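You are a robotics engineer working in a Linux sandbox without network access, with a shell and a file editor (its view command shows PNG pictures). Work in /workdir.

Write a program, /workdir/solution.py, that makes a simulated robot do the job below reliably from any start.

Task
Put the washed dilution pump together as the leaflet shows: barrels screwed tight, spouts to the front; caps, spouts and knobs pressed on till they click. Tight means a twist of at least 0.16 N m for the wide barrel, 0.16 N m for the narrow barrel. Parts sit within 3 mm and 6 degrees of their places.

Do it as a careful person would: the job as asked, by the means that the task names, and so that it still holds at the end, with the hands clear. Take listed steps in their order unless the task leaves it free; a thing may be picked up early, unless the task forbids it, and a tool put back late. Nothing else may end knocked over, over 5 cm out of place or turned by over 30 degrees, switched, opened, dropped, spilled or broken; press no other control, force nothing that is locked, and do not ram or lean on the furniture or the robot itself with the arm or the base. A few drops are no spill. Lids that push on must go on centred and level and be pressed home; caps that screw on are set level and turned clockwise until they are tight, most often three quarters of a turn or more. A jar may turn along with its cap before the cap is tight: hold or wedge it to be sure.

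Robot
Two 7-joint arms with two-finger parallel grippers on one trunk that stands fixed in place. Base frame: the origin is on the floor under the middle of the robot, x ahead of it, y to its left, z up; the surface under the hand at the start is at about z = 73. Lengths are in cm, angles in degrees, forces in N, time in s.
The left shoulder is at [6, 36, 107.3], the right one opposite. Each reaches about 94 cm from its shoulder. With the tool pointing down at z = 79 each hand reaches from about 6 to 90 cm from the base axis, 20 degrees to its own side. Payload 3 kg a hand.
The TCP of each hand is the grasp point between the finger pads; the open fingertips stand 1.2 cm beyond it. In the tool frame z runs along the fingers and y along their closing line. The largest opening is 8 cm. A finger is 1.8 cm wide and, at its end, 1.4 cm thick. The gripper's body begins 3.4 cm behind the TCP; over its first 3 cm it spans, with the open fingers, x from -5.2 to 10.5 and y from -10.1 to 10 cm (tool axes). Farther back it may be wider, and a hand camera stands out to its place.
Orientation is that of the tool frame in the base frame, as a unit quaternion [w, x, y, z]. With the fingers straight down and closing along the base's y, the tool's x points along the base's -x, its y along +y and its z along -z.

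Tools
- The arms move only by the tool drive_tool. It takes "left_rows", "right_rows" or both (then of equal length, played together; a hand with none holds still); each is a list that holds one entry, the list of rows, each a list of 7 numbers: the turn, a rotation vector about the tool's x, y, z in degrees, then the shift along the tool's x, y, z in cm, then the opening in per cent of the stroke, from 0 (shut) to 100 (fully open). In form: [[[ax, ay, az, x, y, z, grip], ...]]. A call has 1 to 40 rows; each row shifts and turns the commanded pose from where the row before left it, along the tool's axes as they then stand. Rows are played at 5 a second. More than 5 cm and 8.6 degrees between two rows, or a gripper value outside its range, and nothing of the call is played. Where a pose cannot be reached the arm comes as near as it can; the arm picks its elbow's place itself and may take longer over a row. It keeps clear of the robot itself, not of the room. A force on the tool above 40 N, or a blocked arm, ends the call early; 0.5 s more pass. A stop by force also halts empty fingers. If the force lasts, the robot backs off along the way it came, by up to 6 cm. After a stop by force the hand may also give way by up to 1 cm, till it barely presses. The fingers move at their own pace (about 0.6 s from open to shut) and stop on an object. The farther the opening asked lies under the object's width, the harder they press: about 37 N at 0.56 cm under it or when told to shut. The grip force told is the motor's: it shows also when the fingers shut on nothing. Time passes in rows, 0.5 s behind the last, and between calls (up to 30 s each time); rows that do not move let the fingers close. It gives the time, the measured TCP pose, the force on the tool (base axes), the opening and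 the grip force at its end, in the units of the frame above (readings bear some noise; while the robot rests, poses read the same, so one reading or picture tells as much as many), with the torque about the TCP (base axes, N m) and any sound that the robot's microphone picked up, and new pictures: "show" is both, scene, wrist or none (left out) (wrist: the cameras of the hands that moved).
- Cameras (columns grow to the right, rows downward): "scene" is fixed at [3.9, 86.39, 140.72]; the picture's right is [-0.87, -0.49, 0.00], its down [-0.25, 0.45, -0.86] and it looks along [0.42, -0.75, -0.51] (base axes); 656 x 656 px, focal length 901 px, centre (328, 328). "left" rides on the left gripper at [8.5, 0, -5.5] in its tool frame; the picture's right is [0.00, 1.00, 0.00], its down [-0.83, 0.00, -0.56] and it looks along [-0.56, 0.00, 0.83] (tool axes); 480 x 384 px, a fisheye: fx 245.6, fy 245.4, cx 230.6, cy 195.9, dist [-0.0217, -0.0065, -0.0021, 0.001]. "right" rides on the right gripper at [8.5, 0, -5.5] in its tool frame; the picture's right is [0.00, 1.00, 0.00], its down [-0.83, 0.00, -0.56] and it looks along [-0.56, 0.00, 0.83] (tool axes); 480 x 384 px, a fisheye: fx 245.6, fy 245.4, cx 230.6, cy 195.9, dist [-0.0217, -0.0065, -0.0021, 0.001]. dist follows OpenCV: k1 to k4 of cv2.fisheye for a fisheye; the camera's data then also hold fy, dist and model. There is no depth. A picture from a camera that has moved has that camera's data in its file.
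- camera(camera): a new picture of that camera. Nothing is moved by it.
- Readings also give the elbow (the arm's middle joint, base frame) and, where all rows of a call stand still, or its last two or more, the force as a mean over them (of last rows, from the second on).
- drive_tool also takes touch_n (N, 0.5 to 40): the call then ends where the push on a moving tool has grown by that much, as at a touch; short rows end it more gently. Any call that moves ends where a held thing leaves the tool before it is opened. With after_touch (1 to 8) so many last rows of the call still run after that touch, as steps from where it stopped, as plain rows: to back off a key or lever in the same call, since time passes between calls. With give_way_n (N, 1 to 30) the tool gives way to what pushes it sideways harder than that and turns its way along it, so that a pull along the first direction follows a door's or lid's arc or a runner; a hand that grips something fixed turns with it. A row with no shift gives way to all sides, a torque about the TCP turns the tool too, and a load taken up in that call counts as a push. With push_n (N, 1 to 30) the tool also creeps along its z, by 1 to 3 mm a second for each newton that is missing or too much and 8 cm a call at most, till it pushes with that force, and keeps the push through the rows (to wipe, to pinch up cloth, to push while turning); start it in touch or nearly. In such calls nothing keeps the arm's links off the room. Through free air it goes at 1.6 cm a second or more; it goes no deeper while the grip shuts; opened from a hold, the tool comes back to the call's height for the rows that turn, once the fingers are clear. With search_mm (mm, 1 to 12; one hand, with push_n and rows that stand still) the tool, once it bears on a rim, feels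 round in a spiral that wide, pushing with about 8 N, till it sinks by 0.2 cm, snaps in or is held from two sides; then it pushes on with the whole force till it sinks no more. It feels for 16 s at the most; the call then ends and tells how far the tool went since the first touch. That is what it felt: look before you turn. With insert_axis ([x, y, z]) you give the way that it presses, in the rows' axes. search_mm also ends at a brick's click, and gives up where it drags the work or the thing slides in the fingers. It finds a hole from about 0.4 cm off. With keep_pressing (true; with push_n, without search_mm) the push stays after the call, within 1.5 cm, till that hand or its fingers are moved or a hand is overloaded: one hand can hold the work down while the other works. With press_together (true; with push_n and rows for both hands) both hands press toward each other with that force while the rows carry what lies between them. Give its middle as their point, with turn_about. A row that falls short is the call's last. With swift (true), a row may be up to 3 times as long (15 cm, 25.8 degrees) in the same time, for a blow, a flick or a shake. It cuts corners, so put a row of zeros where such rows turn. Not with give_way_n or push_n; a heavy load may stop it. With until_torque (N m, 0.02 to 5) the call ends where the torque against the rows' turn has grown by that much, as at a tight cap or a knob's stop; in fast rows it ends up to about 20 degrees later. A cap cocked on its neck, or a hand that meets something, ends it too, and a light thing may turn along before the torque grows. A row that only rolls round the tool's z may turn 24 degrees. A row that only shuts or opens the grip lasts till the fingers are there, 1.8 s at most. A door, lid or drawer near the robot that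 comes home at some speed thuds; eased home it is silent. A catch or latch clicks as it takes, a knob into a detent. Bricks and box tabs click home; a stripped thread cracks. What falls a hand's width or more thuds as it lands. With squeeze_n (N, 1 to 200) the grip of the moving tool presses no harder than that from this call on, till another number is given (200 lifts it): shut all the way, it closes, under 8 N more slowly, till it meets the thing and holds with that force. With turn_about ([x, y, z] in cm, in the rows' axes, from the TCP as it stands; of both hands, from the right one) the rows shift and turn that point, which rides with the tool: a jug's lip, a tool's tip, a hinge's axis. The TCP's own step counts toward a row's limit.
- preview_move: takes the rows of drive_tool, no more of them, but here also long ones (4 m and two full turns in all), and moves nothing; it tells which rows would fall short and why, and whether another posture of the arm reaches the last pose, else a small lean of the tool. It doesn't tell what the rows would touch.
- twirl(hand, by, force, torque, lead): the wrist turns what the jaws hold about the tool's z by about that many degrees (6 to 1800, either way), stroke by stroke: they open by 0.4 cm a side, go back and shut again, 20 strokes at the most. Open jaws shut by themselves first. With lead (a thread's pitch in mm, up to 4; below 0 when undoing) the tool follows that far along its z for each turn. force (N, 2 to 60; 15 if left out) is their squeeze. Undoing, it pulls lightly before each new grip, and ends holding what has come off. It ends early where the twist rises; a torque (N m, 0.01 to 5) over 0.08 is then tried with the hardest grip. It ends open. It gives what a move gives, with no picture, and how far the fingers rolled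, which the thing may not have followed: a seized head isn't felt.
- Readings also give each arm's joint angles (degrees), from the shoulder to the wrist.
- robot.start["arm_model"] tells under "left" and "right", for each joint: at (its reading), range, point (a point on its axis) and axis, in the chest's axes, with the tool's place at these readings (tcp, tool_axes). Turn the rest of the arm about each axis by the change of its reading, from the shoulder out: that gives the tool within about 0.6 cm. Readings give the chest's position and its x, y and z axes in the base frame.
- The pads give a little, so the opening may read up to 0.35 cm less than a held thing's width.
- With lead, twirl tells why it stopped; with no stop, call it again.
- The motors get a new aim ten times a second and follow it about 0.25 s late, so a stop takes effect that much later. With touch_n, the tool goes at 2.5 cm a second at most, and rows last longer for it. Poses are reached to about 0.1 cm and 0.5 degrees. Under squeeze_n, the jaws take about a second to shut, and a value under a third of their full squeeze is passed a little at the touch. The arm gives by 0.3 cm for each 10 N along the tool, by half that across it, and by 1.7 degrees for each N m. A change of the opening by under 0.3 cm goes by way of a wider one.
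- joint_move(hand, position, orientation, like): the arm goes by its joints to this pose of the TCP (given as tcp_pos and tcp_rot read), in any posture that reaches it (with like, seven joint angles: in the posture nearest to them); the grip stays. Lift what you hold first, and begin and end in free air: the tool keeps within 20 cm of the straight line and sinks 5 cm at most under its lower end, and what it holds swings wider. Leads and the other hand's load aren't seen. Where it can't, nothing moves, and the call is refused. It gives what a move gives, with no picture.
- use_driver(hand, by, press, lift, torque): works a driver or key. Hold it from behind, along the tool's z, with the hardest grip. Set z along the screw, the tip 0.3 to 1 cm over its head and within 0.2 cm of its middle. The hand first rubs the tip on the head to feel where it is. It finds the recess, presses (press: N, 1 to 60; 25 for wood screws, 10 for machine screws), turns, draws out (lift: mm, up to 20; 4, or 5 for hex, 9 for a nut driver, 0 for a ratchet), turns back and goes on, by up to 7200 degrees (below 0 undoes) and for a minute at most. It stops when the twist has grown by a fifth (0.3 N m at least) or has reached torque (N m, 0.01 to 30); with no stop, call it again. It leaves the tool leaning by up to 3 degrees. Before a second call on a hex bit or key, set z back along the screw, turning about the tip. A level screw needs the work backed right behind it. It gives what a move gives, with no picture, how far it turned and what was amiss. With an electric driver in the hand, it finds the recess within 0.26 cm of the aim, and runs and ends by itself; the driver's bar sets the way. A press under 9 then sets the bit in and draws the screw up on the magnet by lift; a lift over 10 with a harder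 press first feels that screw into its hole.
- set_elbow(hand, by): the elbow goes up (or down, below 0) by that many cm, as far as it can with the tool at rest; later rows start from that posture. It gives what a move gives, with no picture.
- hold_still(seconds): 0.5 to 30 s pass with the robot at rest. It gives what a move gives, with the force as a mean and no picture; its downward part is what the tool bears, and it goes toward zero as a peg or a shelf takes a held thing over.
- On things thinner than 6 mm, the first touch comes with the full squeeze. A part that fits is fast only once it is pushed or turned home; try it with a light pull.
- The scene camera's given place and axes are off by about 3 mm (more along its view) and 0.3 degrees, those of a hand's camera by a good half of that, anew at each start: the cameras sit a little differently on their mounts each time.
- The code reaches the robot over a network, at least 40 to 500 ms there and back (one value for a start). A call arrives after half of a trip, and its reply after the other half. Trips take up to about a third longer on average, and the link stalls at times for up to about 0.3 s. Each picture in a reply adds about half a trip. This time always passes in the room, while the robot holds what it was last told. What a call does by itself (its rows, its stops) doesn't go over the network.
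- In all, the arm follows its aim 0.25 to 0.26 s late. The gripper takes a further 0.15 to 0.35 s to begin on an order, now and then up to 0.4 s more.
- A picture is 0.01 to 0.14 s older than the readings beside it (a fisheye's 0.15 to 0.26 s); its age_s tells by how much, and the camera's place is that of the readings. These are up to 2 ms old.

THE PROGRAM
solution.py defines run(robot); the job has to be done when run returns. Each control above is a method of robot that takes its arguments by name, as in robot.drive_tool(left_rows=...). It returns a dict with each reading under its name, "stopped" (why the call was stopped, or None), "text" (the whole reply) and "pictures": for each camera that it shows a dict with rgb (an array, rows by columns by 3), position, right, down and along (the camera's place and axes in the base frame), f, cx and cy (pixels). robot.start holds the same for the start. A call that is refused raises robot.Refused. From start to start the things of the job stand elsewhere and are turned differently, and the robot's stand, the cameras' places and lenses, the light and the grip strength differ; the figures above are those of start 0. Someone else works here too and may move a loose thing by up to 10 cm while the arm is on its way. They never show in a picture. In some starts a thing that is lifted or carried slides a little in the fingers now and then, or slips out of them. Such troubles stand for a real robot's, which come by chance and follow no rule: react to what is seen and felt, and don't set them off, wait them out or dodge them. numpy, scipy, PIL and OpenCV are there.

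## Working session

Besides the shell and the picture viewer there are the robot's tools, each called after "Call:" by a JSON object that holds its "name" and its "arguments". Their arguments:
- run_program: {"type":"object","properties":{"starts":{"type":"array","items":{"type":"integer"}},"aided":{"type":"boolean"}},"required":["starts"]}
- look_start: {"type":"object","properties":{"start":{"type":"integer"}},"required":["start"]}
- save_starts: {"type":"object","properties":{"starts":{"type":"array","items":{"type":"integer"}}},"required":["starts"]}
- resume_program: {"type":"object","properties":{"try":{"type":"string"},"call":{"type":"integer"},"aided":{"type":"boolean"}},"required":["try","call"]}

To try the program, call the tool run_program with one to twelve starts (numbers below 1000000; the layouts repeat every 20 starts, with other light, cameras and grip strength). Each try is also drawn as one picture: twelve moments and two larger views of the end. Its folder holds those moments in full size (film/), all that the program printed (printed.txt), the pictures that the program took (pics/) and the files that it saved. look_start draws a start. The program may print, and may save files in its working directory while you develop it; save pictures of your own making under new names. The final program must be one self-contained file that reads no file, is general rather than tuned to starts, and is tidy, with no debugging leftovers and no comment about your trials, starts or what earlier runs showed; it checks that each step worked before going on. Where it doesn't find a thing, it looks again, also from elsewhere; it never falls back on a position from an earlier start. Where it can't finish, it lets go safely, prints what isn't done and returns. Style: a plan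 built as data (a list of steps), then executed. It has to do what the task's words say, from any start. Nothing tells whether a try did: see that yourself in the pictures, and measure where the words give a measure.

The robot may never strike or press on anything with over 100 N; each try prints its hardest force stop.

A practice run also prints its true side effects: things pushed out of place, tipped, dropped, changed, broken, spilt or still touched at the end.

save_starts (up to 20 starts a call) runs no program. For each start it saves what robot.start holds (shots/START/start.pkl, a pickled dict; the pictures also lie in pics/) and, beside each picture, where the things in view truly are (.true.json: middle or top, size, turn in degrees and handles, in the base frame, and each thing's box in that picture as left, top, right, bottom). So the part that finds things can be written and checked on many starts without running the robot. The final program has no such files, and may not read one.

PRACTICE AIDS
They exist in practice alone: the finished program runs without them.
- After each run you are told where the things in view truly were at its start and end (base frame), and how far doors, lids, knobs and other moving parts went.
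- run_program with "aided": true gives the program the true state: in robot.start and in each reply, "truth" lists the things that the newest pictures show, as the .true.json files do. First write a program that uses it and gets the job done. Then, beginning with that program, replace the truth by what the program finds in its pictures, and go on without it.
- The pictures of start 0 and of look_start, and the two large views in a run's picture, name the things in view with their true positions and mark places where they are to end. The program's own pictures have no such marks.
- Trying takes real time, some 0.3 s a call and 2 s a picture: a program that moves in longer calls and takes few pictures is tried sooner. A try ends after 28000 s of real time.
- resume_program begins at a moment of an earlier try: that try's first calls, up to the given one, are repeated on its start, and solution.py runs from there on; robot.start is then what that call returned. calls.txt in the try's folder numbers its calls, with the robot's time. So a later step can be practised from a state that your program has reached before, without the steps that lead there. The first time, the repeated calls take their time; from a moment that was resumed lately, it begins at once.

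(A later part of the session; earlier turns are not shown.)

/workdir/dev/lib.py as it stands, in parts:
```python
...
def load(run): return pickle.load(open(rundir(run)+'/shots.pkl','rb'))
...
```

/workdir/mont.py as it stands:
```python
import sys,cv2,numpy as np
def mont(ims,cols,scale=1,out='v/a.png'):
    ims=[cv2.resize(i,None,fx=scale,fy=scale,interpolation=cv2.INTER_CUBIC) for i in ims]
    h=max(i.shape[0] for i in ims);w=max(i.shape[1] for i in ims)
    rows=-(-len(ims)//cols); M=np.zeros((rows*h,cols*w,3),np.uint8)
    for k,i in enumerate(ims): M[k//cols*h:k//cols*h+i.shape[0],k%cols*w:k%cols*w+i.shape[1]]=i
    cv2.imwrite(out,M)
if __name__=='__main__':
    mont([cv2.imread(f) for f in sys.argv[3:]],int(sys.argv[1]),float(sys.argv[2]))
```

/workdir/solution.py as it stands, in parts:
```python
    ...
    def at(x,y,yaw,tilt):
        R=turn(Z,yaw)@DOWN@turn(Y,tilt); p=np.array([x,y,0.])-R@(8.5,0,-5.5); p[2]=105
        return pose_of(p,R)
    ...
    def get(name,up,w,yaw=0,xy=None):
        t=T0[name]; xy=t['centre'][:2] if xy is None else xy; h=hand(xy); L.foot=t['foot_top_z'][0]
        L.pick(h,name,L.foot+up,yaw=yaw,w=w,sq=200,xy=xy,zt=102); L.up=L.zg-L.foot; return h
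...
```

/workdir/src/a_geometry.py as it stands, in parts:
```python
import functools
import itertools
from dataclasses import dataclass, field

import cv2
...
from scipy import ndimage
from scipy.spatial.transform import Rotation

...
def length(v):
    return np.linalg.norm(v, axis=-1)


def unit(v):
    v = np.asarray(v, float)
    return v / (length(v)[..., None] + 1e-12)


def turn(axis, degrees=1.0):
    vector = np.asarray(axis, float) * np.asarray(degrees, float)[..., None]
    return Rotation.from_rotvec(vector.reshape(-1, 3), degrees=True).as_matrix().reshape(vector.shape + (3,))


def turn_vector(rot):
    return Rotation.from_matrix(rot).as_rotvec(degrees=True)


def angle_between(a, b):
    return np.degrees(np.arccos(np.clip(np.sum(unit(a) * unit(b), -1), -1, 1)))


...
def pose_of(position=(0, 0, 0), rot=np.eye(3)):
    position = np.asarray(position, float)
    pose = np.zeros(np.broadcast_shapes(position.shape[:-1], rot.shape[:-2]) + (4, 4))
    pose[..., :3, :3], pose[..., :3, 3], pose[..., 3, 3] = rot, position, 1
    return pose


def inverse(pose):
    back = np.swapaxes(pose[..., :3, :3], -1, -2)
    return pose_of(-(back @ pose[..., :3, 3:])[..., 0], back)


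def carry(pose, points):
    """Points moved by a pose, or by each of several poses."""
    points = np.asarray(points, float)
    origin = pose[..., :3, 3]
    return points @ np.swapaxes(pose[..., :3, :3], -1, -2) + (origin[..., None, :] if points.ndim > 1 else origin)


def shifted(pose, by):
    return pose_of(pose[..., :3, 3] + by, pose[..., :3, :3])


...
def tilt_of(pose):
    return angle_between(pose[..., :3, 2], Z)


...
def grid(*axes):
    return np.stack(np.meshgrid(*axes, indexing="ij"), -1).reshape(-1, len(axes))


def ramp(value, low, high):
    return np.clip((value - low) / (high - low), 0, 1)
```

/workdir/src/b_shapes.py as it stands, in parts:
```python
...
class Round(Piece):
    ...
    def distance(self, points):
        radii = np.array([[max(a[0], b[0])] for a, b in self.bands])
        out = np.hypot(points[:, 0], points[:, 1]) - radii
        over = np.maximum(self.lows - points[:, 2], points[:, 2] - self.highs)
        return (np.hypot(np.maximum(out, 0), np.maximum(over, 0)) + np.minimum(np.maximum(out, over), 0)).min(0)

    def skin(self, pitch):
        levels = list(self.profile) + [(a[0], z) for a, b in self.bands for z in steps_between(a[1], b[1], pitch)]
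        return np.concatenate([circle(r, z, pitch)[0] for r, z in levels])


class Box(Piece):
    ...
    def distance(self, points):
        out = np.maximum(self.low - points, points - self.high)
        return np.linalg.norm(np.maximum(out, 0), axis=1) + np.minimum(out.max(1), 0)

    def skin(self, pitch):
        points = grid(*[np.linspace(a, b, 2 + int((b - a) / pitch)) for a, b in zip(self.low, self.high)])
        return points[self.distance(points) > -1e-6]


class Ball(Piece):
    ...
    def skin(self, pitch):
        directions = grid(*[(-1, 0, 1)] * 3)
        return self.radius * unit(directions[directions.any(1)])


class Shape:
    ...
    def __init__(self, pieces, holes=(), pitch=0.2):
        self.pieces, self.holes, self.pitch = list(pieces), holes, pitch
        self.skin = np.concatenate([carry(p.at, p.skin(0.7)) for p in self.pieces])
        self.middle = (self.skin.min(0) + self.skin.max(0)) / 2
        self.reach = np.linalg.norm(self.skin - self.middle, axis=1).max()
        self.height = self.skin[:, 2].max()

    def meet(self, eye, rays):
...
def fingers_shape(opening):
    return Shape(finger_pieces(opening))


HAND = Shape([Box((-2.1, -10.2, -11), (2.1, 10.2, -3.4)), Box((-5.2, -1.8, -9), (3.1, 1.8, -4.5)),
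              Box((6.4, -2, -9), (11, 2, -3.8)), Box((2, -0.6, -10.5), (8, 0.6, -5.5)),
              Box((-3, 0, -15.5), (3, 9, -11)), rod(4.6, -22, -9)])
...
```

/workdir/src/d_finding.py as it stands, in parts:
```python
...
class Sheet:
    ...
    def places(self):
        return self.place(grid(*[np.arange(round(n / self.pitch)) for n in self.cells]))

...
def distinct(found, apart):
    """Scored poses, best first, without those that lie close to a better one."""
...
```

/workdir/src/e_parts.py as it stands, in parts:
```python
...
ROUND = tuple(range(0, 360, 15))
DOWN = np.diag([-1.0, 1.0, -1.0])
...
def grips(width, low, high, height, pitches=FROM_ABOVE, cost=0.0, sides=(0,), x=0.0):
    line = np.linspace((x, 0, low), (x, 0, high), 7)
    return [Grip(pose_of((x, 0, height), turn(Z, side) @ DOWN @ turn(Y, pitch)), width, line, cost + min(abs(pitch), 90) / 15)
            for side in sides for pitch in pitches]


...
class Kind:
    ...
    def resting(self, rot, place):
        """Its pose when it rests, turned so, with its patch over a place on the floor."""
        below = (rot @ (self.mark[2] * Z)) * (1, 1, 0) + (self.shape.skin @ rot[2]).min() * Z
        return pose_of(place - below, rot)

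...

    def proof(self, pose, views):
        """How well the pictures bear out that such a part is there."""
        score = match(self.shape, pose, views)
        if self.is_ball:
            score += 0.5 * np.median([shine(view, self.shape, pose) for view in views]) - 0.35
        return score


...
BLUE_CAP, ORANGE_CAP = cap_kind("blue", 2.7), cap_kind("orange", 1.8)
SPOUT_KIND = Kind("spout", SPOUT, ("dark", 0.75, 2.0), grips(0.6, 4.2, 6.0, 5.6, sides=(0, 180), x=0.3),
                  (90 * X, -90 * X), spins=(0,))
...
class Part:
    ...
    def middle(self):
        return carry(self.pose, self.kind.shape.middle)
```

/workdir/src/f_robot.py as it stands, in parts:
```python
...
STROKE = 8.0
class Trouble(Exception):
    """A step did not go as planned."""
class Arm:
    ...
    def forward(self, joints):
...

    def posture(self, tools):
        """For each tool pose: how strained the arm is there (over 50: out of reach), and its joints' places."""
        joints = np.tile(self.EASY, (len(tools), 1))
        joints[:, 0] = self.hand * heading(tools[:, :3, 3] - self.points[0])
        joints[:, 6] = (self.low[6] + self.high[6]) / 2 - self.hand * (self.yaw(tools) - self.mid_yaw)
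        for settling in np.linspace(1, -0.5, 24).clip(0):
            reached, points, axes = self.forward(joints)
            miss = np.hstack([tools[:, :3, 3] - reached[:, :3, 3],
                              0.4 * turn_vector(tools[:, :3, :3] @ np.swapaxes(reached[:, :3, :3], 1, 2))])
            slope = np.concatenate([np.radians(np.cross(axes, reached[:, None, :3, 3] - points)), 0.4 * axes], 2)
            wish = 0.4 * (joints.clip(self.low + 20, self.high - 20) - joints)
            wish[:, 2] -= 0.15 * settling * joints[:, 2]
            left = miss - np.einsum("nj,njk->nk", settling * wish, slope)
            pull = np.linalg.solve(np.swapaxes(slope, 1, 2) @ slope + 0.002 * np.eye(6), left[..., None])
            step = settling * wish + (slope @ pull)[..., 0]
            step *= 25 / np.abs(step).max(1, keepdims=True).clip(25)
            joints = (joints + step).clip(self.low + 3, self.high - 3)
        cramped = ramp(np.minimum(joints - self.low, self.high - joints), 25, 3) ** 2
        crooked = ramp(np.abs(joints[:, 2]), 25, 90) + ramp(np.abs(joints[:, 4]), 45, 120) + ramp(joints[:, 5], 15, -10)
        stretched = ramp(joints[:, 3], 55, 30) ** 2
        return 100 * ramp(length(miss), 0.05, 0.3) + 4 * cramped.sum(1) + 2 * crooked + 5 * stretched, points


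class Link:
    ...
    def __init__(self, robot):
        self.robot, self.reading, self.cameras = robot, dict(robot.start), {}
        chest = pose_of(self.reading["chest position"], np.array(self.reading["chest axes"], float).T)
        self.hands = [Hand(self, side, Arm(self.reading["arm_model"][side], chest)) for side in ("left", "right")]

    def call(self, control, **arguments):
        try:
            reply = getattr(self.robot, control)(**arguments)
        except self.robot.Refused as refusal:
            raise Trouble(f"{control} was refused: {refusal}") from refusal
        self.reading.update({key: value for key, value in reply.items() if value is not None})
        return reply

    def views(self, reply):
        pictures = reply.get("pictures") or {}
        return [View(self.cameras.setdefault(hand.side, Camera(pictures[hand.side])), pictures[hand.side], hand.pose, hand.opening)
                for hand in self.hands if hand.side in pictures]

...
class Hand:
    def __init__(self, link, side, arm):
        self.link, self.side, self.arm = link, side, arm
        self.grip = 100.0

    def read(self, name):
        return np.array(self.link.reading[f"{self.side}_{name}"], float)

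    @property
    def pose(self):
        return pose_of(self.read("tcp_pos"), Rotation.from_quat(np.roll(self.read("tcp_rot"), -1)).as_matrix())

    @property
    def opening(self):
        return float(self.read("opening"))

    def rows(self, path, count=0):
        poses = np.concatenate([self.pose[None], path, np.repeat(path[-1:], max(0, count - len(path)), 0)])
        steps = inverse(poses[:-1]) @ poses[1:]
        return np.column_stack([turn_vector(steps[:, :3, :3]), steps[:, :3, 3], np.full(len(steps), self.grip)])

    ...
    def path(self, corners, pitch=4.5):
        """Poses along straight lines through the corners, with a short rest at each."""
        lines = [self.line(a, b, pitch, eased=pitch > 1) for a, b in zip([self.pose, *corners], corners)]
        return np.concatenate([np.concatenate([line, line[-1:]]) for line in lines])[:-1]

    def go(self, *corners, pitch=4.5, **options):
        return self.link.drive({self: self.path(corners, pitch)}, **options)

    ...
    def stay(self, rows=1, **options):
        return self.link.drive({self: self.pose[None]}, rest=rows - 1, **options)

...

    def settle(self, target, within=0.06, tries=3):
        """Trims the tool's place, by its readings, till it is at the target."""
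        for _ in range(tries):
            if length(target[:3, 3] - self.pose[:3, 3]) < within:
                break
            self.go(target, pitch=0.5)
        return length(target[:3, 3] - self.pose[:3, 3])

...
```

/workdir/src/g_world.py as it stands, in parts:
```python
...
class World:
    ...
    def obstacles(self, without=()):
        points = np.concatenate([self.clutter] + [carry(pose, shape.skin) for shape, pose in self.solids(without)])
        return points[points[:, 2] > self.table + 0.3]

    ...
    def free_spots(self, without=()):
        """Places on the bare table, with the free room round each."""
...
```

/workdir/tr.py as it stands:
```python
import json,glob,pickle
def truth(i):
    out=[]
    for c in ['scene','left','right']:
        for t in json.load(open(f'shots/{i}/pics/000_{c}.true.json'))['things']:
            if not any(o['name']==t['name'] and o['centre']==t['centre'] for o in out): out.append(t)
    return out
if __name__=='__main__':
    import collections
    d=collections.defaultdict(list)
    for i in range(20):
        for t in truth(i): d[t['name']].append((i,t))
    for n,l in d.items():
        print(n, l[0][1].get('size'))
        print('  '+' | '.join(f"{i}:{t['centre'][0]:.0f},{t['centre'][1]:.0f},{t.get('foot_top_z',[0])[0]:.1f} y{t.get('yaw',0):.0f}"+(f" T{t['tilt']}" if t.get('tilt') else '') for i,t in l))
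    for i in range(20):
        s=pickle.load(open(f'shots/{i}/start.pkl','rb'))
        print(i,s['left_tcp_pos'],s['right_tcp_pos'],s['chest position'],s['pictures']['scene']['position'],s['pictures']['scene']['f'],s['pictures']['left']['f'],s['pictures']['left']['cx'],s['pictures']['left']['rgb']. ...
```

```bash
cd /workdir; grep -v -e settle -e '^rel' runs/011_start5/log.txt | cut -c1-250 | sed -e 's/stopped in row [0-9]* ([a-z]* hand): //' | awk '{printf "%s%s", (/^     foot/?" ":"\n"), $0}' | cut -c1-200 | sed -n '7,62p'
```

```text
large valve ball l 43.7 [43.45 11.63 74.38] F [0.1, -0.1, 0.3] T [0.02, 0.03, 0.02] o 1.65 30.9 
small valve ball r 81.8 [ 67.06 -13.37  78.82] F [-0.3, 0.7, 7.2] T [-0.41, 0.06, 0.05] o 0.0 24.1 
  off [-0.04 -0.42 -0.31] [ 0.11  0.   -0.11]
  off [ 0.36 -0.42  0.04] [ 0.23 -0.11  0.23]
  off [ 0.25 -0.26 16.44] [-0.11  0.23 -0.11]
  off [ 0.33 -0.21 18.97] [-0.34  0.34  0.11]
  off [ 0.45 -0.19 18.57] [ 0.46  0.23 -0.  ]
  off [ 0.45 -0.16 18.34] [0.   0.11 0.  ]
  off [ 0.46 -0.17 18.36] [0. 0. 0.]
  off [ 0.46 -0.16 18.35] [0. 0. 0.]
  off [ 0.46 -0.16 18.36] [0. 0. 0.]
  off [ 0.46 -0.16 18.36] [0. 0. 0.]
blue valve cage l 108.4 [29.36 30.93 94.41] F [0.3, 1.3, 0.0] T [-0.04, 0.01, -0.01] o 0.0 21.6 
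down l 120.2 [55.02 -2.56 98.89] F [0.8, -0.3, 0.3] T [0.01, -0.01, 0.02] o 0.0 21.6 
search l 132.8 [54.95 -2.61 90.86] F [-0.4, 0.3, -0.3] T [-0.04, -0.03, -0.03] o 0.0 21.7       foot -3.55
  off [-0.36  0.09 -0.39] [-0.34  0.23  0.  ]
  off [0.2  0.27 0.27] [ 0.11 -0.11  0.11]
orange valve cage l 149.4 [71.22  1.33 76.84] F [0.0, 0.7, 0.4] T [0.01, 0.02, 0.04] o 1.19 31.3 
down l 161.7 [ 54.7  -11.52  82.08] F [-0.6, 0.9, 0.0] T [-0.02, 0.02, 0.03] o 1.19 31.3 STOP touch; 
search l 164.7 [ 54.65 -11.46  81.01] F [-0.8, -0.1, 0.7] T [0.02, 0.03, -0.02] o 1.18 30.8 STOP the left tool went since the first touch: [-0.09, 0.04, -1.08] it sank and bears again, or is held from
     large valve ball [54.6, -2.5, 76.9] -72.0 58 [75.3, 78.4]
     blue valve cage [28.9, 31.1, 74.3] -89.0 0 [73.0, 75.7]
     small valve ball [65.7, -13.6, 74.4] -114.0 0 [73.8, 75.0]
     orange valve cage [54.6, -11.5, 79.4] 57.0 0 [78.0, 80.7]
wide barrel l 179.2 [59.62 12.99 81.29] F [-0.4, -0.2, -0.2] T [-0.02, -0.04, 0.03] o 4.73 30.9 
  off [-0.12 -0.36  0.16] [ 0.   -0.23 -0.11]
down l 194.1 [54.82 -2.43 86.7 ] F [0.4, -0.1, -0.3] T [-0.01, 0.04, -0.01] o 4.73 31.1 STOP touch;       foot 6.21
push l 195.3 [54.82 -2.45 86.7 ] F [1.0, -0.2, 3.9] T [0.09, 0.05, 0.0] o 4.73 31.0       foot 6.21
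twirl l 250.5 [54.65 -2.52 85.79] F [0.1, -0.4, 0.0] T [0.01, 0.02, 0.0] o 7.15 0.1  fingers rolled: 900.0 strokes: 6      foot 5.3
twirl l 275.8 [54.62 -2.51 85.66] F [-0.5, -0.4, -0.5] T [0.0, -0.02, 0.04] o 7.08 0.0 STOP fingers rolled: 172.0 strokes: 3 stopped: the twist at the wrist rose to the torque asked for      foot 5.17
narrow barrel r 297.7 [ 75.04 -19.17  81.29] F [-0.1, -0.1, -0.5] T [-0.03, 0.0, -0.01] o 2.86 30.9 
  off [-0.08  0.39  0.11] [-0.08  0.08  0.  ]
  off [ 0.1  -0.26 -0.42] [-0.23 -0.23 -0.11]
  off [0.05 0.   0.41] [ 0.23  0.11 -0.23]
down r 312.8 [ 54.58 -11.45  86.71] F [0.0, -0.2, -0.5] T [0.0, -0.02, -0.02] o 2.86 30.5 STOP touch;       foot 6.22
push r 314.0 [ 54.54 -11.51  86.39] F [0.2, -3.8, 4.9] T [0.06, 0.06, 0.02] o 2.86 31.4       foot 5.9
twirl r 375.1 [ 54.6  -11.51  85.76] F [-0.4, 0.5, -0.3] T [0.02, -0.02, 0.0] o 4.42 0.1  fingers rolled: 900.0 strokes: 6      foot 5.27
twirl r 401.4 [ 54.61 -11.49  85.58] F [-0.3, 0.7, -0.2] T [0.0, 0.02, 0.0] o 4.47 0.0 STOP fingers rolled: 165.0 strokes: 4 stopped: the twist at the wrist rose to the torque asked for      foot 5.09
     wide barrel [54.6, -2.5, 82.3] 131.0 0 [78.0, 86.5]
     blue barrel cap [48.6, 28.4, 74.4] 171.0 0 [73.8, 75.1]
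     narrow barrel [54.6, -11.5, 82.3] -91.0 0 [78.0, 86.5]
     orange barrel cap [79.3, 6.3, 73.6] 123.0 0 [73.0, 74.3]
  off [ 0.29  0.33 -0.2 ] [-0.34  0.11  0.34]
wide plunger l 422.7 [70.72 11.89 80.36] F [0.2, 0.0, -0.5] T [-0.04, -0.01, 0.02] o 0.94 31.0 
down l 437.7 [54.69 -2.58 93.71] F [-0.3, 0.2, -0.3] T [-0.02, -0.01, -0.01] o 0.94 30.8 STOP touch;       foot 13.35
down10 l 442.3 [54.67 -2.62 87.74] F [-0.8, 0.4, -1.4] T [0.02, 0.0, 0.01] o 0.94 30.6       foot 7.38
push 10 l 444.2 [54.65 -2.57 86.57] F [1.0, 2.2, 4.3] T [-0.01, 0.02, -0.02] o 0.94 31.4       foot 6.21
push 15 l 446.0 [54.67 -2.56 86.56] F [-2.0, 2.7, 14.4] T [0.05, 0.05, -0.01] o 0.94 31.3       foot 6.2
  off [-0.3  -0.24 -1.74] [0.34 0.23 0.11]
  off [0.34 0.15 1.21] [-0.46 -0.23  0.  ]
narrow plunger r 469.8 [ 66.51 -18.78  81.22] F [-0.8, -0.7, -0.3] T [-0.01, 0.04, -0.04] o 0.93 31.6 
down r 485.6 [ 54.68 -11.64  91.42] F [-0.1, -0.2, -0.5] T [0.02, 0.0, -0.01] o 0.93 31.2       foot 11.0
down10 r 490.2 [ 54.54 -11.8   85.49] F [0.6, -0.5, 1.6] T [0.06, 0.04, -0.04] o 0.93 31.8       foot 5.07
push 10 r 492.1 [ 54.57 -11.81  85.44] F [-2.4, -5.0, 10.2] T [0.17, -0.09, 0.02] o 0.93 31.6       foot 5.02
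push 15 r 494.0 [ 54.59 -11.78  85.41] F [-3.4, -6.4, 14.6] T [0.16, -0.05, 0.06] o 0.93 31.1       foot 4.99
  off [ 0.25  0.72 -0.73] [-0.69  0.23  0.46]
```

View /workdir/runs/011_start5/film.png

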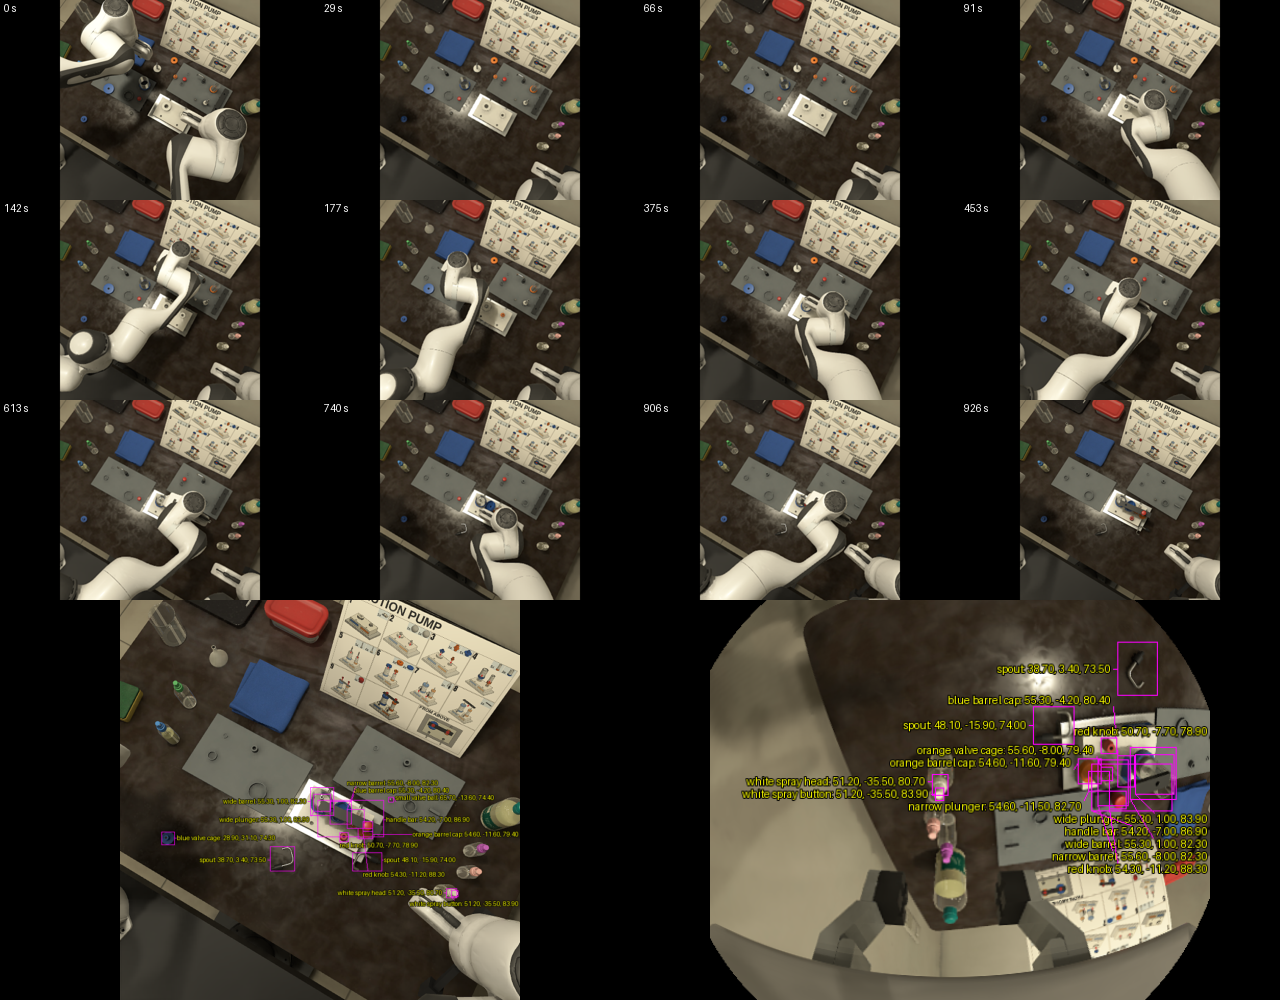

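```bash
cd /workdir; grep -n '^4[3-9] \|^50 ' runs/011_start5/spy.txt | cut -c1-420;  python3 - <<'EOF'
import sys; sys.path.insert(0,'dev')
from lib import *
S=load('011_start5'); 
for r in S:
    if 380<r['clock']<700:
        for t in r['truth'] or []:
            if t['name']=='wide barrel': print(r['clock'],list(r['pictures']),t['centre'],t['yaw'],r['left_tcp_pos'],r['right_tcp_pos'])
EOF
awk '$2>"t444" && $2<"t470"' runs/011_start5/spy.txt | cut -c1-250
```

```text
43:43 t90.0 [135] drive_tool {'right_rows': 2} r [56.04, -11.53, 84.06] F[0.3, 0.8, 0.0] T[-0.01, 0.01, -0.02] o0.0 g24.3 
44:44 t91.3 [135] drive_tool {'right_rows': 1} r [56.04, -11.53, 84.06] F[0.0, 0.4, 0.5] T[-0.03, 0.04, 0.03] o3.21 g0.0 
45:45 t92.4 [137] drive_tool {'right_rows': 2, 'show': 'wrist'} r [55.97, -11.24, 90.27] F[-0.5, 0.7, -0.1] T[0.03, -0.01, 0.01] o3.21 g0.0 
46:46 t94.1 [138] drive_tool {'right_rows': 5} r [56.05, -11.18, 103.98] F[0.2, 0.2, -0.1] T[-0.02, 0.03, 0.0] o3.21 g0.0 
47:47 t96.7 [140] drive_tool {'right_rows': 10} r [40.36, -36.42, 108.04] F[0.7, 0.8, 0.8] T[-0.04, 0.0, 0.0] o3.21 g0.0 
48:48 t98.0 [141] drive_tool {'right_rows': 3} r [39.91, -35.92, 108.03] F[0.4, -0.3, -0.7] T[0.02, 0.0, 0.0] o3.21 g0.0 
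49:49 t99.8 [142] drive_tool {'left_rows': 6} l [29.14, 30.95, 102.1] F[0.3, 0.5, 0.0] T[-0.03, 0.0, -0.01] o3.25 g0.1 
50:50 t101.2 [143] drive_tool {'left_rows': 10} l [29.15, 30.84, 95.49] F[-0.4, -0.1, 0.0] T[-0.02, 0.0, 0.0] o3.65 g0.2 
403.7 ['right'] [54.6, -2.5, 82.3] 131.0 [40.02, 40.04, 107.9] [54.66, -11.43, 91.57]
403.7 ['right'] [54.6, -2.5, 82.3] 131.0 [40.02, 40.04, 107.9] [54.66, -11.43, 91.57]
403.7 ['scene'] [54.6, -2.5, 82.3] 131.0 [40.02, 40.04, 107.9] [54.66, -11.43, 91.57]
403.7 ['scene'] [54.6, -2.5, 82.3] 131.0 [40.02, 40.04, 107.9] [54.66, -11.43, 91.57]
435.8 ['left'] [54.6, -2.5, 82.3] 131.0 [54.68, -2.6, 94.34] [40.1, -35.94, 108.05]
435.8 ['left'] [54.6, -2.5, 82.3] 131.0 [54.68, -2.6, 94.34] [40.1, -35.94, 108.05]
453.5 ['left'] [54.6, -1.3, 85.6] 133.0 [54.4, -2.78, 90.82] [40.17, -35.97, 108.05]
453.5 ['left'] [54.6, -1.3, 85.6] 133.0 [54.4, -2.78, 90.82] [40.17, -35.97, 108.05]
481.8 ['right'] [55.2, 1.0, 82.3] 133.0 [39.95, 39.93, 108.15] [54.6, -11.54, 94.33]
481.8 ['right'] [55.2, 1.0, 82.3] 133.0 [39.95, 39.93, 108.15] [54.6, -11.54, 94.33]
497.0 ['right'] [55.2, 1.0, 82.3] 133.0 [39.98, 39.92, 108.14] [54.79, -11.81, 90.7]
497.0 ['right'] [55.2, 1.0, 82.3] 133.0 [39.98, 39.92, 108.14] [54.79, -11.81, 90.7]
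497.0 ['scene'] [55.2, 1.0, 82.3] 133.0 [39.98, 39.92, 108.14] [54.79, -11.81, 90.7]
497.0 ['scene'] [55.2, 1.0, 82.3] 133.0 [39.98, 39.92, 108.14] [54.79, -11.81, 90.7]
525.7 ['left'] [55.2, 1.0, 82.3] 133.0 [54.68, -2.53, 91.7] [39.91, -36.05, 108.1]
525.7 ['left'] [55.2, 1.0, 82.3] 133.0 [54.68, -2.53, 91.7] [39.91, -36.05, 108.1]
558.0 ['left'] [55.2, 1.0, 82.3] 133.0 [54.43, -2.45, 94.16] [39.91, -36.06, 108.1]
558.0 ['left'] [55.2, 1.0, 82.3] 133.0 [54.43, -2.45, 94.16] [39.91, -36.06, 108.1]
583.7 ['left'] [55.2, 1.0, 82.3] 133.0 [54.68, -11.56, 91.85] [39.9, -36.05, 108.1]
583.7 ['left'] [55.2, 1.0, 82.3] 133.0 [54.68, -11.56, 91.85] [39.9, -36.05, 108.1]
618.6 ['left'] [55.2, 1.0, 82.3] 133.0 [54.22, -11.0, 92.32] [39.91, -36.07, 108.09]
618.6 ['left'] [55.2, 1.0, 82.3] 133.0 [54.22, -11.0, 92.32] [39.91, -36.07, 108.09]
618.6 ['scene'] [55.2, 1.0, 82.3] 133.0 [54.22, -11.0, 92.32] [39.91, -36.07, 108.09]
618.6 ['scene'] [55.2, 1.0, 82.3] 133.0 [54.22, -11.0, 92.32] [39.91, -36.07, 108.09]
637.6 ['left'] [55.2, 1.0, 82.3] 133.0 [59.98, 24.75, 85.56] [39.92, -36.08, 108.09]
637.6 ['left'] [55.2, 1.0, 82.3] 133.0 [59.98, 24.75, 85.56] [39.92, -36.08, 108.09]
646.8 ['left'] [55.2, 1.0, 82.3] 133.0 [48.99, -2.55, 84.18] [39.9, -36.07, 108.1]
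646.8 ['left'] [55.2, 1.0, 82.3] 133.0 [48.99, -2.55, 84.18] [39.9, -36.07, 108.1]
678.0 ['left'] [55.2, 1.0, 82.3] 133.0 [48.45, -2.35, 87.15] [39.93, -36.07, 108.1]
678.0 ['left'] [55.2, 1.0, 82.3] 133.0 [48.45, -2.35, 87.15] [39.93, -36.07, 108.1]
15 t47.3 [88] drive_tool {'left_rows': 9} l [43.41, 11.53, 101.82] F[0.1, 0.4, -1.1] T[0.0, 0.06, -0.03] o1.65 g31.1 
161 t444.2 [667] drive_tool {'left_rows': 6, 'push_n': 10} l [54.65, -2.57, 86.57] F[1.0, 2.2, 4.3] T[-0.01, 0.02, -0.02] o0.94 g31.4 
162 t446.0 [671] drive_tool {'left_rows': 6, 'push_n': 15} l [54.67, -2.56, 86.56] F[-2.0, 2.7, 14.4] T[0.05, 0.05, -0.01] o0.94 g31.3 
163 t452.5 [682] drive_tool {'left_rows': 1} l [54.7, -2.54, 86.56] F[1.1, 1.6, 0.0] T[0.04, -0.04, -0.02] o1.35 g0.1 
164 t453.5 [687] drive_tool {'left_rows': 2, 'show': 'wrist'} l [54.4, -2.78, 90.82] F[-1.1, -10.2, -9.0] T[0.26, -0.11, 0.07] o1.82 g0.1 
165 t455.2 [689] drive_tool {'left_rows': 5} l [54.74, -2.63, 105.21] F[0.4, -0.8, 0.2] T[0.01, 0.03, 0.0] o2.85 g0.1 
166 t459.0 [692] drive_tool {'left_rows': 16} l [40.01, 40.22, 107.97] F[-0.8, 0.9, 0.0] T[0.01, 0.0, -0.01] o2.85 g0.1 
167 t460.2 [693] drive_tool {'left_rows': 3} l [39.95, 39.92, 108.15] F[-0.7, 0.8, 0.7] T[0.01, 0.02, -0.01] o2.85 g0.0 
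168 t463.3 [696] drive_tool {'right_rows': 12} r [66.58, -18.79, 102.02] F[-0.7, 0.4, -0.4] T[-0.02, -0.01, 0.03] o4.74 g0.0 
169 t465.5 [698] drive_tool {'right_rows': 8} r [66.31, -18.7, 84.05] F[-0.4, -1.2, -0.7] T[0.0, 0.01, 0.02] o2.74 g0.1 
170 t467.4 [700] drive_tool {'right_rows': 6, 'touch_n': 6} r [66.5, -18.95, 81.26] F[-0.3, 0.3, -1.3] T[-0.01, -0.01, 0.01] o2.74 g0.2 
171 t468.4 [701] drive_tool {'right_rows': 2} r [66.52, -18.76, 81.17] F[-0.1, -0.4, 1.0] T[-0.02, 0.02, 0.02] o2.74 g0.1 
172 t469.8 [704] drive_tool {'right_rows': 1, 'squeeze_n': 200} r [66.51, -18.78, 81.22] F[-0.8, -0.7, -0.3] T[-0.01, 0.04, -0.04] o0.93 g31.6 
```

```bash
cd /workdir; grep '^5[0-3] ' runs/011_start5/spy.txt | cut -c1-520; python3 - <<'EOF'
import sys; sys.path.insert(0,'dev')
from lib import *
S=load('011_start5'); r=S[0]
chest=pose_of(r['chest position'],np.array(r['chest axes']).T)
A=Arm(r['arm_model']['left'],chest)
print(A.points, A.axes, A.at, A.low,A.high)
for r in S:
    if 95<r['clock']<140: print(r['clock'],r['left_tcp_pos'],r['left_joint angles'],r['left_elbow'])
T=np.array([pose_of((x,31,76),DOWN) for x in (25,29,33,37,41)])
c,p=A.posture(T); print(c); print(p[:,3])
EOF
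```

```text
50 t101.2 [143] drive_tool {'left_rows': 10} l [29.15, 30.84, 95.49] F[-0.4, -0.1, 0.0] T[-0.02, 0.0, 0.0] o3.65 g0.2 
51 t102.2 [144] drive_tool {'left_rows': 39, 'touch_n': 6} l [29.23, 30.89, 95.02] F[-0.8, 0.0, 0.0] T[0.0, -0.02, 0.0] o3.65 g0.0 
52 t103.0 [145] drive_tool {'left_rows': 8} l [29.35, 30.91, 94.62] F[0.1, -0.8, 0.1] T[-0.02, 0.0, -0.04] o3.65 g0.2 
53 t103.8 [145] drive_tool {'left_rows': 8} l [29.35, 30.94, 94.39] F[0.3, -0.4, 1.6] T[-0.03, 0.03, 0.02] o3.65 g0.0 
[[  6.01  36.   107.31]
 [  6.01  36.   107.31]
 [ 13.96  34.73 137.87]
 [ 21.66  32.64 135.78]
 [ 56.26  23.08 119.83]
 [ 56.26  23.08 119.83]
 [ 64.73  20.66 109.13]] [[ 0.    0.   -1.  ]
 [ 0.16  0.99  0.  ]
 [-0.25  0.04 -0.97]
 [ 0.26  0.97 -0.03]
 [-0.78  0.22  0.59]
 [ 0.27  0.96  0.  ]
 [-0.   -0.    1.  ]] [  9.01  14.76   5.95 111.4   -1.88  53.93  15.85] [-164.  -99. -164.    6. -164.  -33. -209.] [164.  99. 164. 174. 164. 179. 119.]
135.0 [55.07, -2.57, 96.99] [-77.9, -69.5, 90.6, 103.0, 70.2, 85.2, -0.4] [7.95, 5.27, 118.48]
135.0 [55.07, -2.57, 96.99] [-77.9, -69.5, 90.6, 103.0, 70.2, 85.2, -0.4] [7.95, 5.27, 118.48]
[105.88 106.1  105.83   4.28   2.3 ]
[[ 12.87  34.19 139.19]
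 [ 19.78  33.   136.78]
 [ 21.48  33.13 135.93]
 [ 22.29  33.38 135.5 ]
 [ 23.3   33.54 134.91]]
```

```bash
cd /workdir; python3 - <<'EOF'
import re
def sub(f,a,b,n=1):
    s=open(f).read(); assert s.count(a)>=1,(f,a); open(f,'w').write(s.replace(a,b,n))
sub('src/a_geometry.py','import itertools\n','import itertools\nimport re\n')
sub('src/a_geometry.py','from scipy.spatial.transform','from scipy.spatial import ConvexHull, cKDTree\nfrom scipy.spatial.transform')
sub('src/b_shapes.py','''        self.middle = (self.skin.min(0) + self.skin.max(0)) / 2
        self.reach = np.linalg.norm(self.skin - self.middle, axis=1).max()
        self.height = self.skin[:, 2].max()
''','''        self.hull = self.skin[ConvexHull(self.skin).vertices]
        self.middle, self.half = (self.skin.min(0) + self.skin.max(0)) / 2, np.ptp(self.skin, axis=0) / 2
        self.reach = length(self.skin - self.middle).max()
        self.height = self.skin[:, 2].max()

    def lowest(self, poses):
        return carry(poses, self.hull)[..., 2].min(-1)

    def gaps(self, poses, points, limit):
        """For each pose, how near the shape comes to the points; no more than the limit."""
        result, middles = np.full(len(poses), float(limit)), carry(poses, self.middle)
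        points = points[cKDTree(middles).query(points, distance_upper_bound=self.reach + limit)[0] < np.inf]
        for first in range(0, len(poses), 64):
            local = carry(inverse(poses[first:first + 64]), points)
            near = np.nonzero((np.abs(local - self.middle) < self.half + limit).all(-1))
            np.minimum.at(result, first + near[0], self.distance(local[near]))
        return result
''')
sub('src/b_shapes.py','''        directions = grid(*[(-1, 0, 1)] * 3)''','''        directions = grid(*[(-1, 0, 1)] * 3)''')
s=open('src/f_robot.py').read()
s=s.replace('''    def posture(self, tools):
        """For each tool pose: how strained the arm is there (over 50: out of reach), and its joints' places."""''','''    def spheres(self, joints):
        """Middles of spheres that hold the arm and, the last three, the hand."""
        tools, points, _ = self.forward(joints)
        hand = carry(tools, [(0, 0, -21), (0, 5, -7), (0, -5, -7), (5.5, 0, -7)])
        return np.concatenate([np.linspace(points[:, 1], points[:, 3], 3, axis=1)[:, 1:-1],
                               np.linspace(points[:, 3], points[:, 4], 7, axis=1), hand], 1)

    def posture(self, tools):
        """For each tool pose: how strained the arm is there (over 50: out of reach), and its joint angles."""''')
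s=s.replace("2 * crooked + 5 * stretched, points","2 * crooked + 5 * stretched, joints")
s=s.replace('''        self.robot, self.reading, self.cameras = robot, dict(robot.start), {}
''','''        self.robot, self.reading, self.cameras = robot, dict(robot.start), {}
        self.clicked = False
''')
s=s.replace('''        self.reading.update({key: value for key, value in reply.items() if value is not None})
''','''        self.reading.update({key: value for key, value in reply.items() if value is not None})
        for sound in re.findall(r"snap|pop", "".join(re.findall(r"heard:.*", reply["text"]))):
            self.clicked = sound == "snap"
''')
s=s.replace('''    def rows(self, path, count=0):''','''    @property
    def joints(self):
        return self.read("joint angles")

    def rows(self, path, count=0):''')
s=s[:s.index('    def settle(self')]+'''    def swing_to(self, target, joints):
        x, y, z, w = Rotation.from_matrix(target[:3, :3]).as_quat().tolist()
        return self.link.call("joint_move", hand=self.side, position=target[:3, 3].tolist(), orientation=[w, x, y, z],
                              like=joints.tolist())

    def feel(self, target, pitch=0.5, touch=4.0, **options):
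        """Goes slowly to the target, or till it touches something."""
        return self.go(target, pitch=pitch, touch_n=touch, **options)

    def push_down(self, force, rows=6, **options):
        return self.stay(rows, push_n=force, insert_axis=(-self.pose[2, :3]).tolist(), **options)

    def off(self, target):
        return length(target[:3, 3] - self.pose[:3, 3])

    def settle(self, target, within=0.07, tries=3):
        """Trims the tool's place, by its readings, till it is at the target."""
        for _ in range(tries):
            if self.off(target) < within or self.feel(target, 0.25).get("stopped"):
                break

    def picture(self):
        return self.link.views(self.link.call("camera", camera=self.side))[0]
'''
open('src/f_robot.py','w').write(s)

s=open('src/e_parts.py').read()
s=s.replace('''    def proof(self, pose, views):''','''    def topples_to(self, tilt):
        """The tilt at which it comes to rest when it is let go at this tilt."""
        heights = -self.shape.lowest(pose_of(rot=turn(Y, np.arange(0, 181, 2))) @ pose_of(-self.shape.skin.mean(0)))
        index = round(min(tilt, 180) / 2)
        while True:
            first = max(index - 2, 0)
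            lowest = first + heights[first:index + 3].argmin()
            if lowest == index:
                return 2 * index
            index = lowest

    def proof(self, pose, views):''')
s=s.replace('''grips(0.6, 4.2, 6.0, 5.6, sides=(0, 180), x=0.3),''','''grips(0.5, 4.2, 6.0, 5.9, sides=(0, 180), x=0.3),''')
open('src/e_parts.py','w').write(s)
EOF
cat > src/h_planning.py <<'EOF'


# ----------------------------------------------------------------------------- choosing grips, views and ways

LENS, GAZE = np.array([8.5, 0, -5.5]), unit([-0.56, 0, 0.83])
LINK_RADIUS = 6.5
SIDE_LIMIT = 56.0           # arms and hands stay this near to the robot's middle line
TRAVEL_ROOM = 2.5


@dataclass(eq=False)
class Hold:
    """A hand's hold on a part: the tool's pose for taking it, and the part's pose in the tool frame."""
    hand: Hand
    part: Part
    grip: Grip
    tool: np.ndarray
    inside: np.ndarray
    cost: float


class Planner:
    def __init__(self, world, hands):
        self.world, self.hands = world, hands
        self.parks = {hand: pose_of((42, 38 * np.sign(hand.arm.points[0, 1]), 112), DOWN) for hand in hands}
        self.parked = {hand: hand.arm.posture(self.parks[hand][None])[1] for hand in hands}

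    def other(self, hand):
        return self.hands[1 - self.hands.index(hand)]

    def hand_room(self, tools, opening, points):
        """Free room round the fingers and round the rest of the hand."""
        over_floor = HAND.lowest(tools) - self.world.floor(tools[:, :3, 3], 10)
        return (fingers_shape(round(opening, 1)).gaps(tools, points, TRAVEL_ROOM + 0.1),
                np.minimum(HAND.gaps(tools, points, TRAVEL_ROOM + 0.1), over_floor))

    def arm_room(self, hand, joints, points):
        """Free room between the arm and the things, the table, the sides and the other arm at rest."""
        mine, other = hand.arm.spheres(joints), self.other(hand)
        beside = cKDTree(other.arm.spheres(self.parked[other])[0]).query(mine)[0] - LINK_RADIUS
        within = np.minimum(SIDE_LIMIT - np.abs(mine[..., 1]), beside).min(1)
        things = cKDTree(points).query(mine[:, :-3], distance_upper_bound=15)[0]
        return np.minimum(within, np.minimum(things, mine[:, :-3, 2] - self.world.table).min(1)) - LINK_RADIUS

    def rate(self, hands, tools, opening, points):
        """For each hand, the cost of each tool pose: infinite if it is out of reach or too near to something."""
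        costs = {hand: np.full(len(tools), np.inf) for hand in hands}
        if not len(tools):
            return costs
        fingers, body = self.hand_room(tools, opening, points)
        slack = np.minimum(fingers / 0.8, body / 2.5)
        free = np.flatnonzero(slack > 0.15)
        for hand in hands if len(free) else ():
            strain, joints = hand.arm.posture(tools[free])
            least = np.minimum(slack[free], self.arm_room(hand, joints, points) / 5).clip(None, 1)
            costs[hand][free] = np.where((least > 0.15) & (strain < 50), strain + 10 * (1 - least) ** 2, np.inf)
        return costs

    def cheapest(self, costs, tools, opening, points):
        """The index of the cheapest tool pose that the hand can come down on from above."""
        for index in np.argsort(costs)[:40]:
            if np.isfinite(costs[index]):
                above = shifted(tools[index], np.outer((0.7, 1.5, 2.5, 4, 6, 8, 11), Z))
                fingers, body = self.hand_room(above, opening, points)
                if fingers.min() > 0.1 and body.min() > 0.3:
                    return index
        return None

    def holds(self, part):
        """The best way for each hand to take the part with each of its grips."""
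        kind, points = part.kind, self.world.obstacles([part], bold=len(part.misses) > 2)
        own = carry(part.pose, kind.shape.skin)
        floor = max(self.world.floor(part.middle[None], 2.5)[0], own[:, 2].min() - 0.1)
        spun = part.pose @ pose_of(rot=turn(Z, kind.spins))
        found = []
        for grip in kind.grips:
            tools = spun @ grip.tool
            tips = fingers_shape(round(grip.opening, 1)).lowest(tools)
            tools = shifted(tools, np.outer((floor + 0.15 - tips).clip(0), Z))
            inside = inverse(tools) @ spun
            x, y, z = np.moveaxis(carry(inside, grip.line), -1, 0)
            bite = np.minimum(0.9 - np.abs(x), 0.95 - np.abs(z - 0.2)).max(1)
            fit = ((tilt_of(tools) > 128) & (np.abs(tools[:, 2, 1]) < 0.43) & (bite > 0.2) & (np.abs(y).max(1) < 0.25)
                   & (fingers_shape(round(grip.width, 1)).gaps(tools, own, 1) > -0.15) & (HAND.gaps(tools, own, 1) > 0.25))
            for miss in part.misses:
                fit &= (length(tools[:, :3, 3] - miss[:3, 3]) > 1.5) | (length(turn_vector(tools[:, :3, :3] @ miss[:3, :3].T)) > 25)
            tools, inside = tools[fit], inside[fit]
            extra = grip.cost + 8 * (0.6 - bite[fit]).clip(0) + 8 * np.abs(tools[:, 2, 1]) + (180 - tilt_of(tools)) / 30
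            for hand, costs in self.rate(self.hands, tools, grip.opening, points).items():
                best = self.cheapest(costs + extra, tools, grip.opening, np.concatenate([points, own]))
                if best is not None:
                    found.append(Hold(hand, part, grip, tools[best], inside[best], costs[best] + extra[best]))
        return sorted(found, key=lambda hold: hold.cost)

    def placing(self, hold, goals, extra):
        """The cost and the part's pose of the best goal at which the hand can let go of it."""
        points, opening = self.world.obstacles([hold.part]), hold.grip.opening
        tools = goals @ inverse(hold.inside)
        fit = (tilt_of(tools) > 70) & (fingers_shape(round(opening, 1)).lowest(tools) > self.world.floor(tools[:, :3, 3], 2.5) + 0.1)
        costs = self.rate([hold.hand], tools[fit], opening, points)[hold.hand] + extra[fit]
        best = self.cheapest(costs, tools[fit], opening, points)
        return (np.inf, None) if best is None else (costs[best], goals[fit][best])

    def seats(self, step):
        """The part's poses at the end of its way in, with what each costs."""
        lifts = np.arange(0, step.play + 0.01, 0.3)
        spun = self.world.base @ step.entered @ pose_of(rot=turn(Z, step.kind.spins))
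        return np.concatenate([shifted(spun, lift * Z) for lift in lifts]), np.repeat(3 * lifts, len(spun))

    def stands(self, part, tilt):
        """Poses on the bare table from which the part comes to rest upright, or more so than with this tilt."""
        kind, (places, room) = part.kind, self.world.free_spots([part])
        awkward = 1.5 * (14 - room).clip(0) + 0.15 * length(places - part.last_seen) + 0.15 * length(places - (50, 8, TABLE))
        awkward += 0.6 * np.maximum(40 - places[:, 0], places[:, 0] - 70).clip(0) + 0.5 * (np.abs(places[:, 1]) - 28).clip(0)
        spots = distinct([(-awkward[k], pose_of(places[k])) for k in np.argsort(awkward)[:150] if room[k] > kind.shape.reach + 2], 8)[:3]
        leans = {0: 0.0}
        for lean in range(8, 150, 8) if kind.spins == ROUND and tilt > 30 else ():
            rest = kind.topples_to(lean + 8)
            if rest < tilt - 20:
                leans[lean] = leans[-lean] = rest / 6 + abs(lean - rest) / 6
        goals = [(kind.resting(turn(Z, yaw) @ turn(Y, lean), spot[:3, 3] + lift * Z), cost + 5 * lift - 0.3 * worth)
                 for worth, spot in spots for lean, cost in leans.items() for yaw in range(0, 360, 30) for lift in (0, 0.5)]
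        return np.array([goal for goal, _ in goals]).reshape(-1, 4, 4), np.array([cost for _, cost in goals])

    def pairing(self, holds, goals, extra, enough=np.inf):
        """The hold that is best for both taking the part and letting it go at one of the goals."""
        best = enough, None
        for hold in holds:
            if hold.cost < best[0]:
                best = min(best, (hold.cost + self.placing(hold, goals, extra)[0], hold), key=lambda item: item[0])
        return best

    def viewpoint(self, hands, target, distance, earlier=(), without=(), steep=False):
        """A hand and a tool pose from which its camera has the target in clear view, unlike the earlier views."""
        yaw, pitch, away = grid(np.arange(0, 360, 30), (-15, 0, 17, 34), distance * np.array([1, 1.25, 1.6, 2])).T
        rots = turn(Z, yaw) @ DOWN @ turn(Y, pitch)
        tools = pose_of(target - (rots @ (LENS + np.outer(away, GAZE))[..., None])[..., 0], rots)
        eyes, everything = carry(tools, LENS), self.world.obstacles()
        sight = target + np.linspace(0.12, 0.8, 16)[:, None, None] * (eyes - target)
        hidden = cKDTree(self.world.obstacles(without)).query(sight, distance_upper_bound=2)[0].min(0)
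        extra = 8 * (away / distance - 1) + 8 * ramp(hidden, 1.6, 0.6) + (np.abs(pitch - 34) if steep else np.abs(pitch - 5) / 8)
        for view in earlier:
            extra += 12 * ramp(angle_between(eyes - target, view.eye - target), 45, 10)
        extra[np.minimum(*self.hand_room(tools, STROKE, everything)) < TRAVEL_ROOM] = np.inf
        found = []
        for hand in hands:
            strain, joints = hand.arm.posture(tools)
            costs = extra + strain + np.abs(joints - hand.joints).max(1) / 60 + 100 * (self.arm_room(hand, joints, everything) < 2)
            found.append((costs.min(), hand, tools[costs.argmin()]))
        cost, hand, tool = min(found, key=lambda item: item[0])
        if cost > 60:
            raise Trouble("there is no place to look from")
        return hand, tool

    def travel_room(self, tools, opening, points, hold):
        room = np.minimum(*self.hand_room(tools, opening, points))
        if hold:
            shape, poses = hold.part.kind.shape, tools @ hold.inside
            over_floor = shape.lowest(poses) - self.world.floor(tools[:, :3, 3], 5)
            room = np.minimum(room, np.minimum(shape.gaps(poses, points, TRAVEL_ROOM + 0.1), over_floor))
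        return room

    def crossing(self, hand, target, hold):
        """The lowest poses over the hand and over the target between which the arm swings clear, and its joints at the end."""
        points, opening = self.world.obstacles(), max(hand.opening, hand.grip * STROKE / 100)
        rises = np.array([0, 1.5, 3, 4.5, 6, 8, 10, 13, 16, 20, 25, 30])
        ends = [shifted(pose, np.outer(rises, Z)) for pose in (hand.pose, target)]
        (_, starts), (strain, goals) = (hand.arm.posture(poses) for poses in ends)
        starts = starts - starts[0] + hand.joints
        open_ends = [np.flatnonzero(self.travel_room(poses, opening, points, hold) > TRAVEL_ROOM) for poses in ends]
        best = -np.inf, None
        for a, b in sorted(itertools.product(*open_ends), key=lambda pair: rises[pair[0]] + rises[pair[1]]):
            if strain[b] < 50:
                count = 3 + int(length(ends[0][a, :3, 3] - ends[1][b, :3, 3]) / 2.5 + np.abs(goals[b] - starts[a]).max() / 12)
                joints = np.linspace(starts[a], goals[b], count)
                room = min(self.travel_room(hand.arm.forward(joints)[0], opening, points, hold).min(),
                           self.arm_room(hand, joints[1:], points).min() + 1.5)
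                best = max(best, (room, (ends[0][a], ends[1][b], goals[b], ends[1][open_ends[1][0]])), key=lambda item: item[0])
                if room > TRAVEL_ROOM - 0.3:
                    break
        if best[0] < 1:
            raise Trouble("there is no clear way there")
        return best[1]
EOF
python3 - <<'EOF'
import sys; sys.path.insert(0,'/workdir/dev')
from sv import *
for k in kinds:
    if k.spins==ROUND and not k.is_ball:
        r=[(t,k.topples_to(t)) for t in range(0,181,4)]
        out=[]; 
        for t,x in r:
            if not out or out[-1][1]!=x: out.append((t,x))
        print(k.name,out,[length(l) for l in k.lies],k.shape.skin.mean(0))
EOF
```

```text
blue cage [(0, 0), (36, np.int64(58)), (104, np.int64(128)), (160, np.int64(180))] [np.float64(18.0), np.float64(58.0), np.float64(128.0), np.float64(180.0)] [-0.    0.    1.17]
orange cage [(0, 0), (24, np.int64(66)), (112, np.int64(110)), (160, np.int64(180))] [np.float64(68.0), np.float64(108.0), np.float64(180.0)] [-0.    0.    1.17]
wide barrel [(0, 0), (36, np.int64(92)), (156, np.int64(180))] [np.float64(18.0), np.float64(92.0), np.float64(180.0)] [-0.    0.    3.97]
narrow barrel [(0, 0), (28, np.int64(92)), (164, np.int64(180))] [np.float64(18.0), np.float64(92.0), np.float64(180.0)] [-0.    0.    3.86]
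wide plunger [(0, 0), (28, np.int64(102)), (180, 180)] [np.float64(18.0), np.float64(102.0)] [-0.    0.    4.05]
narrow plunger [(0, 0), (16, np.int64(96)), (180, 180)] [np.float64(18.0), np.float64(96.0)] [-0.    0.    4.39]
blue cap [(0, 0), (80, np.int64(90)), (104, np.int64(180))] [np.float64(18.0), np.float64(90.0), np.float64(180.0)] [-0.    0.    0.65]
orange cap [(0, 0), (72, np.int64(90)), (112, np.int64(180))] [np.float64(18.0), np.float64(90.0), np.float64(180.0)] [-0.    0.    0.65]
knob [(0, 0), (36, np.int64(74)), (92, np.int64(90)), (128, np.int64(180))] [np.float64(83.0), np.float64(140.0), np.float64(180.0)] [-0.    0.    1.05]
```

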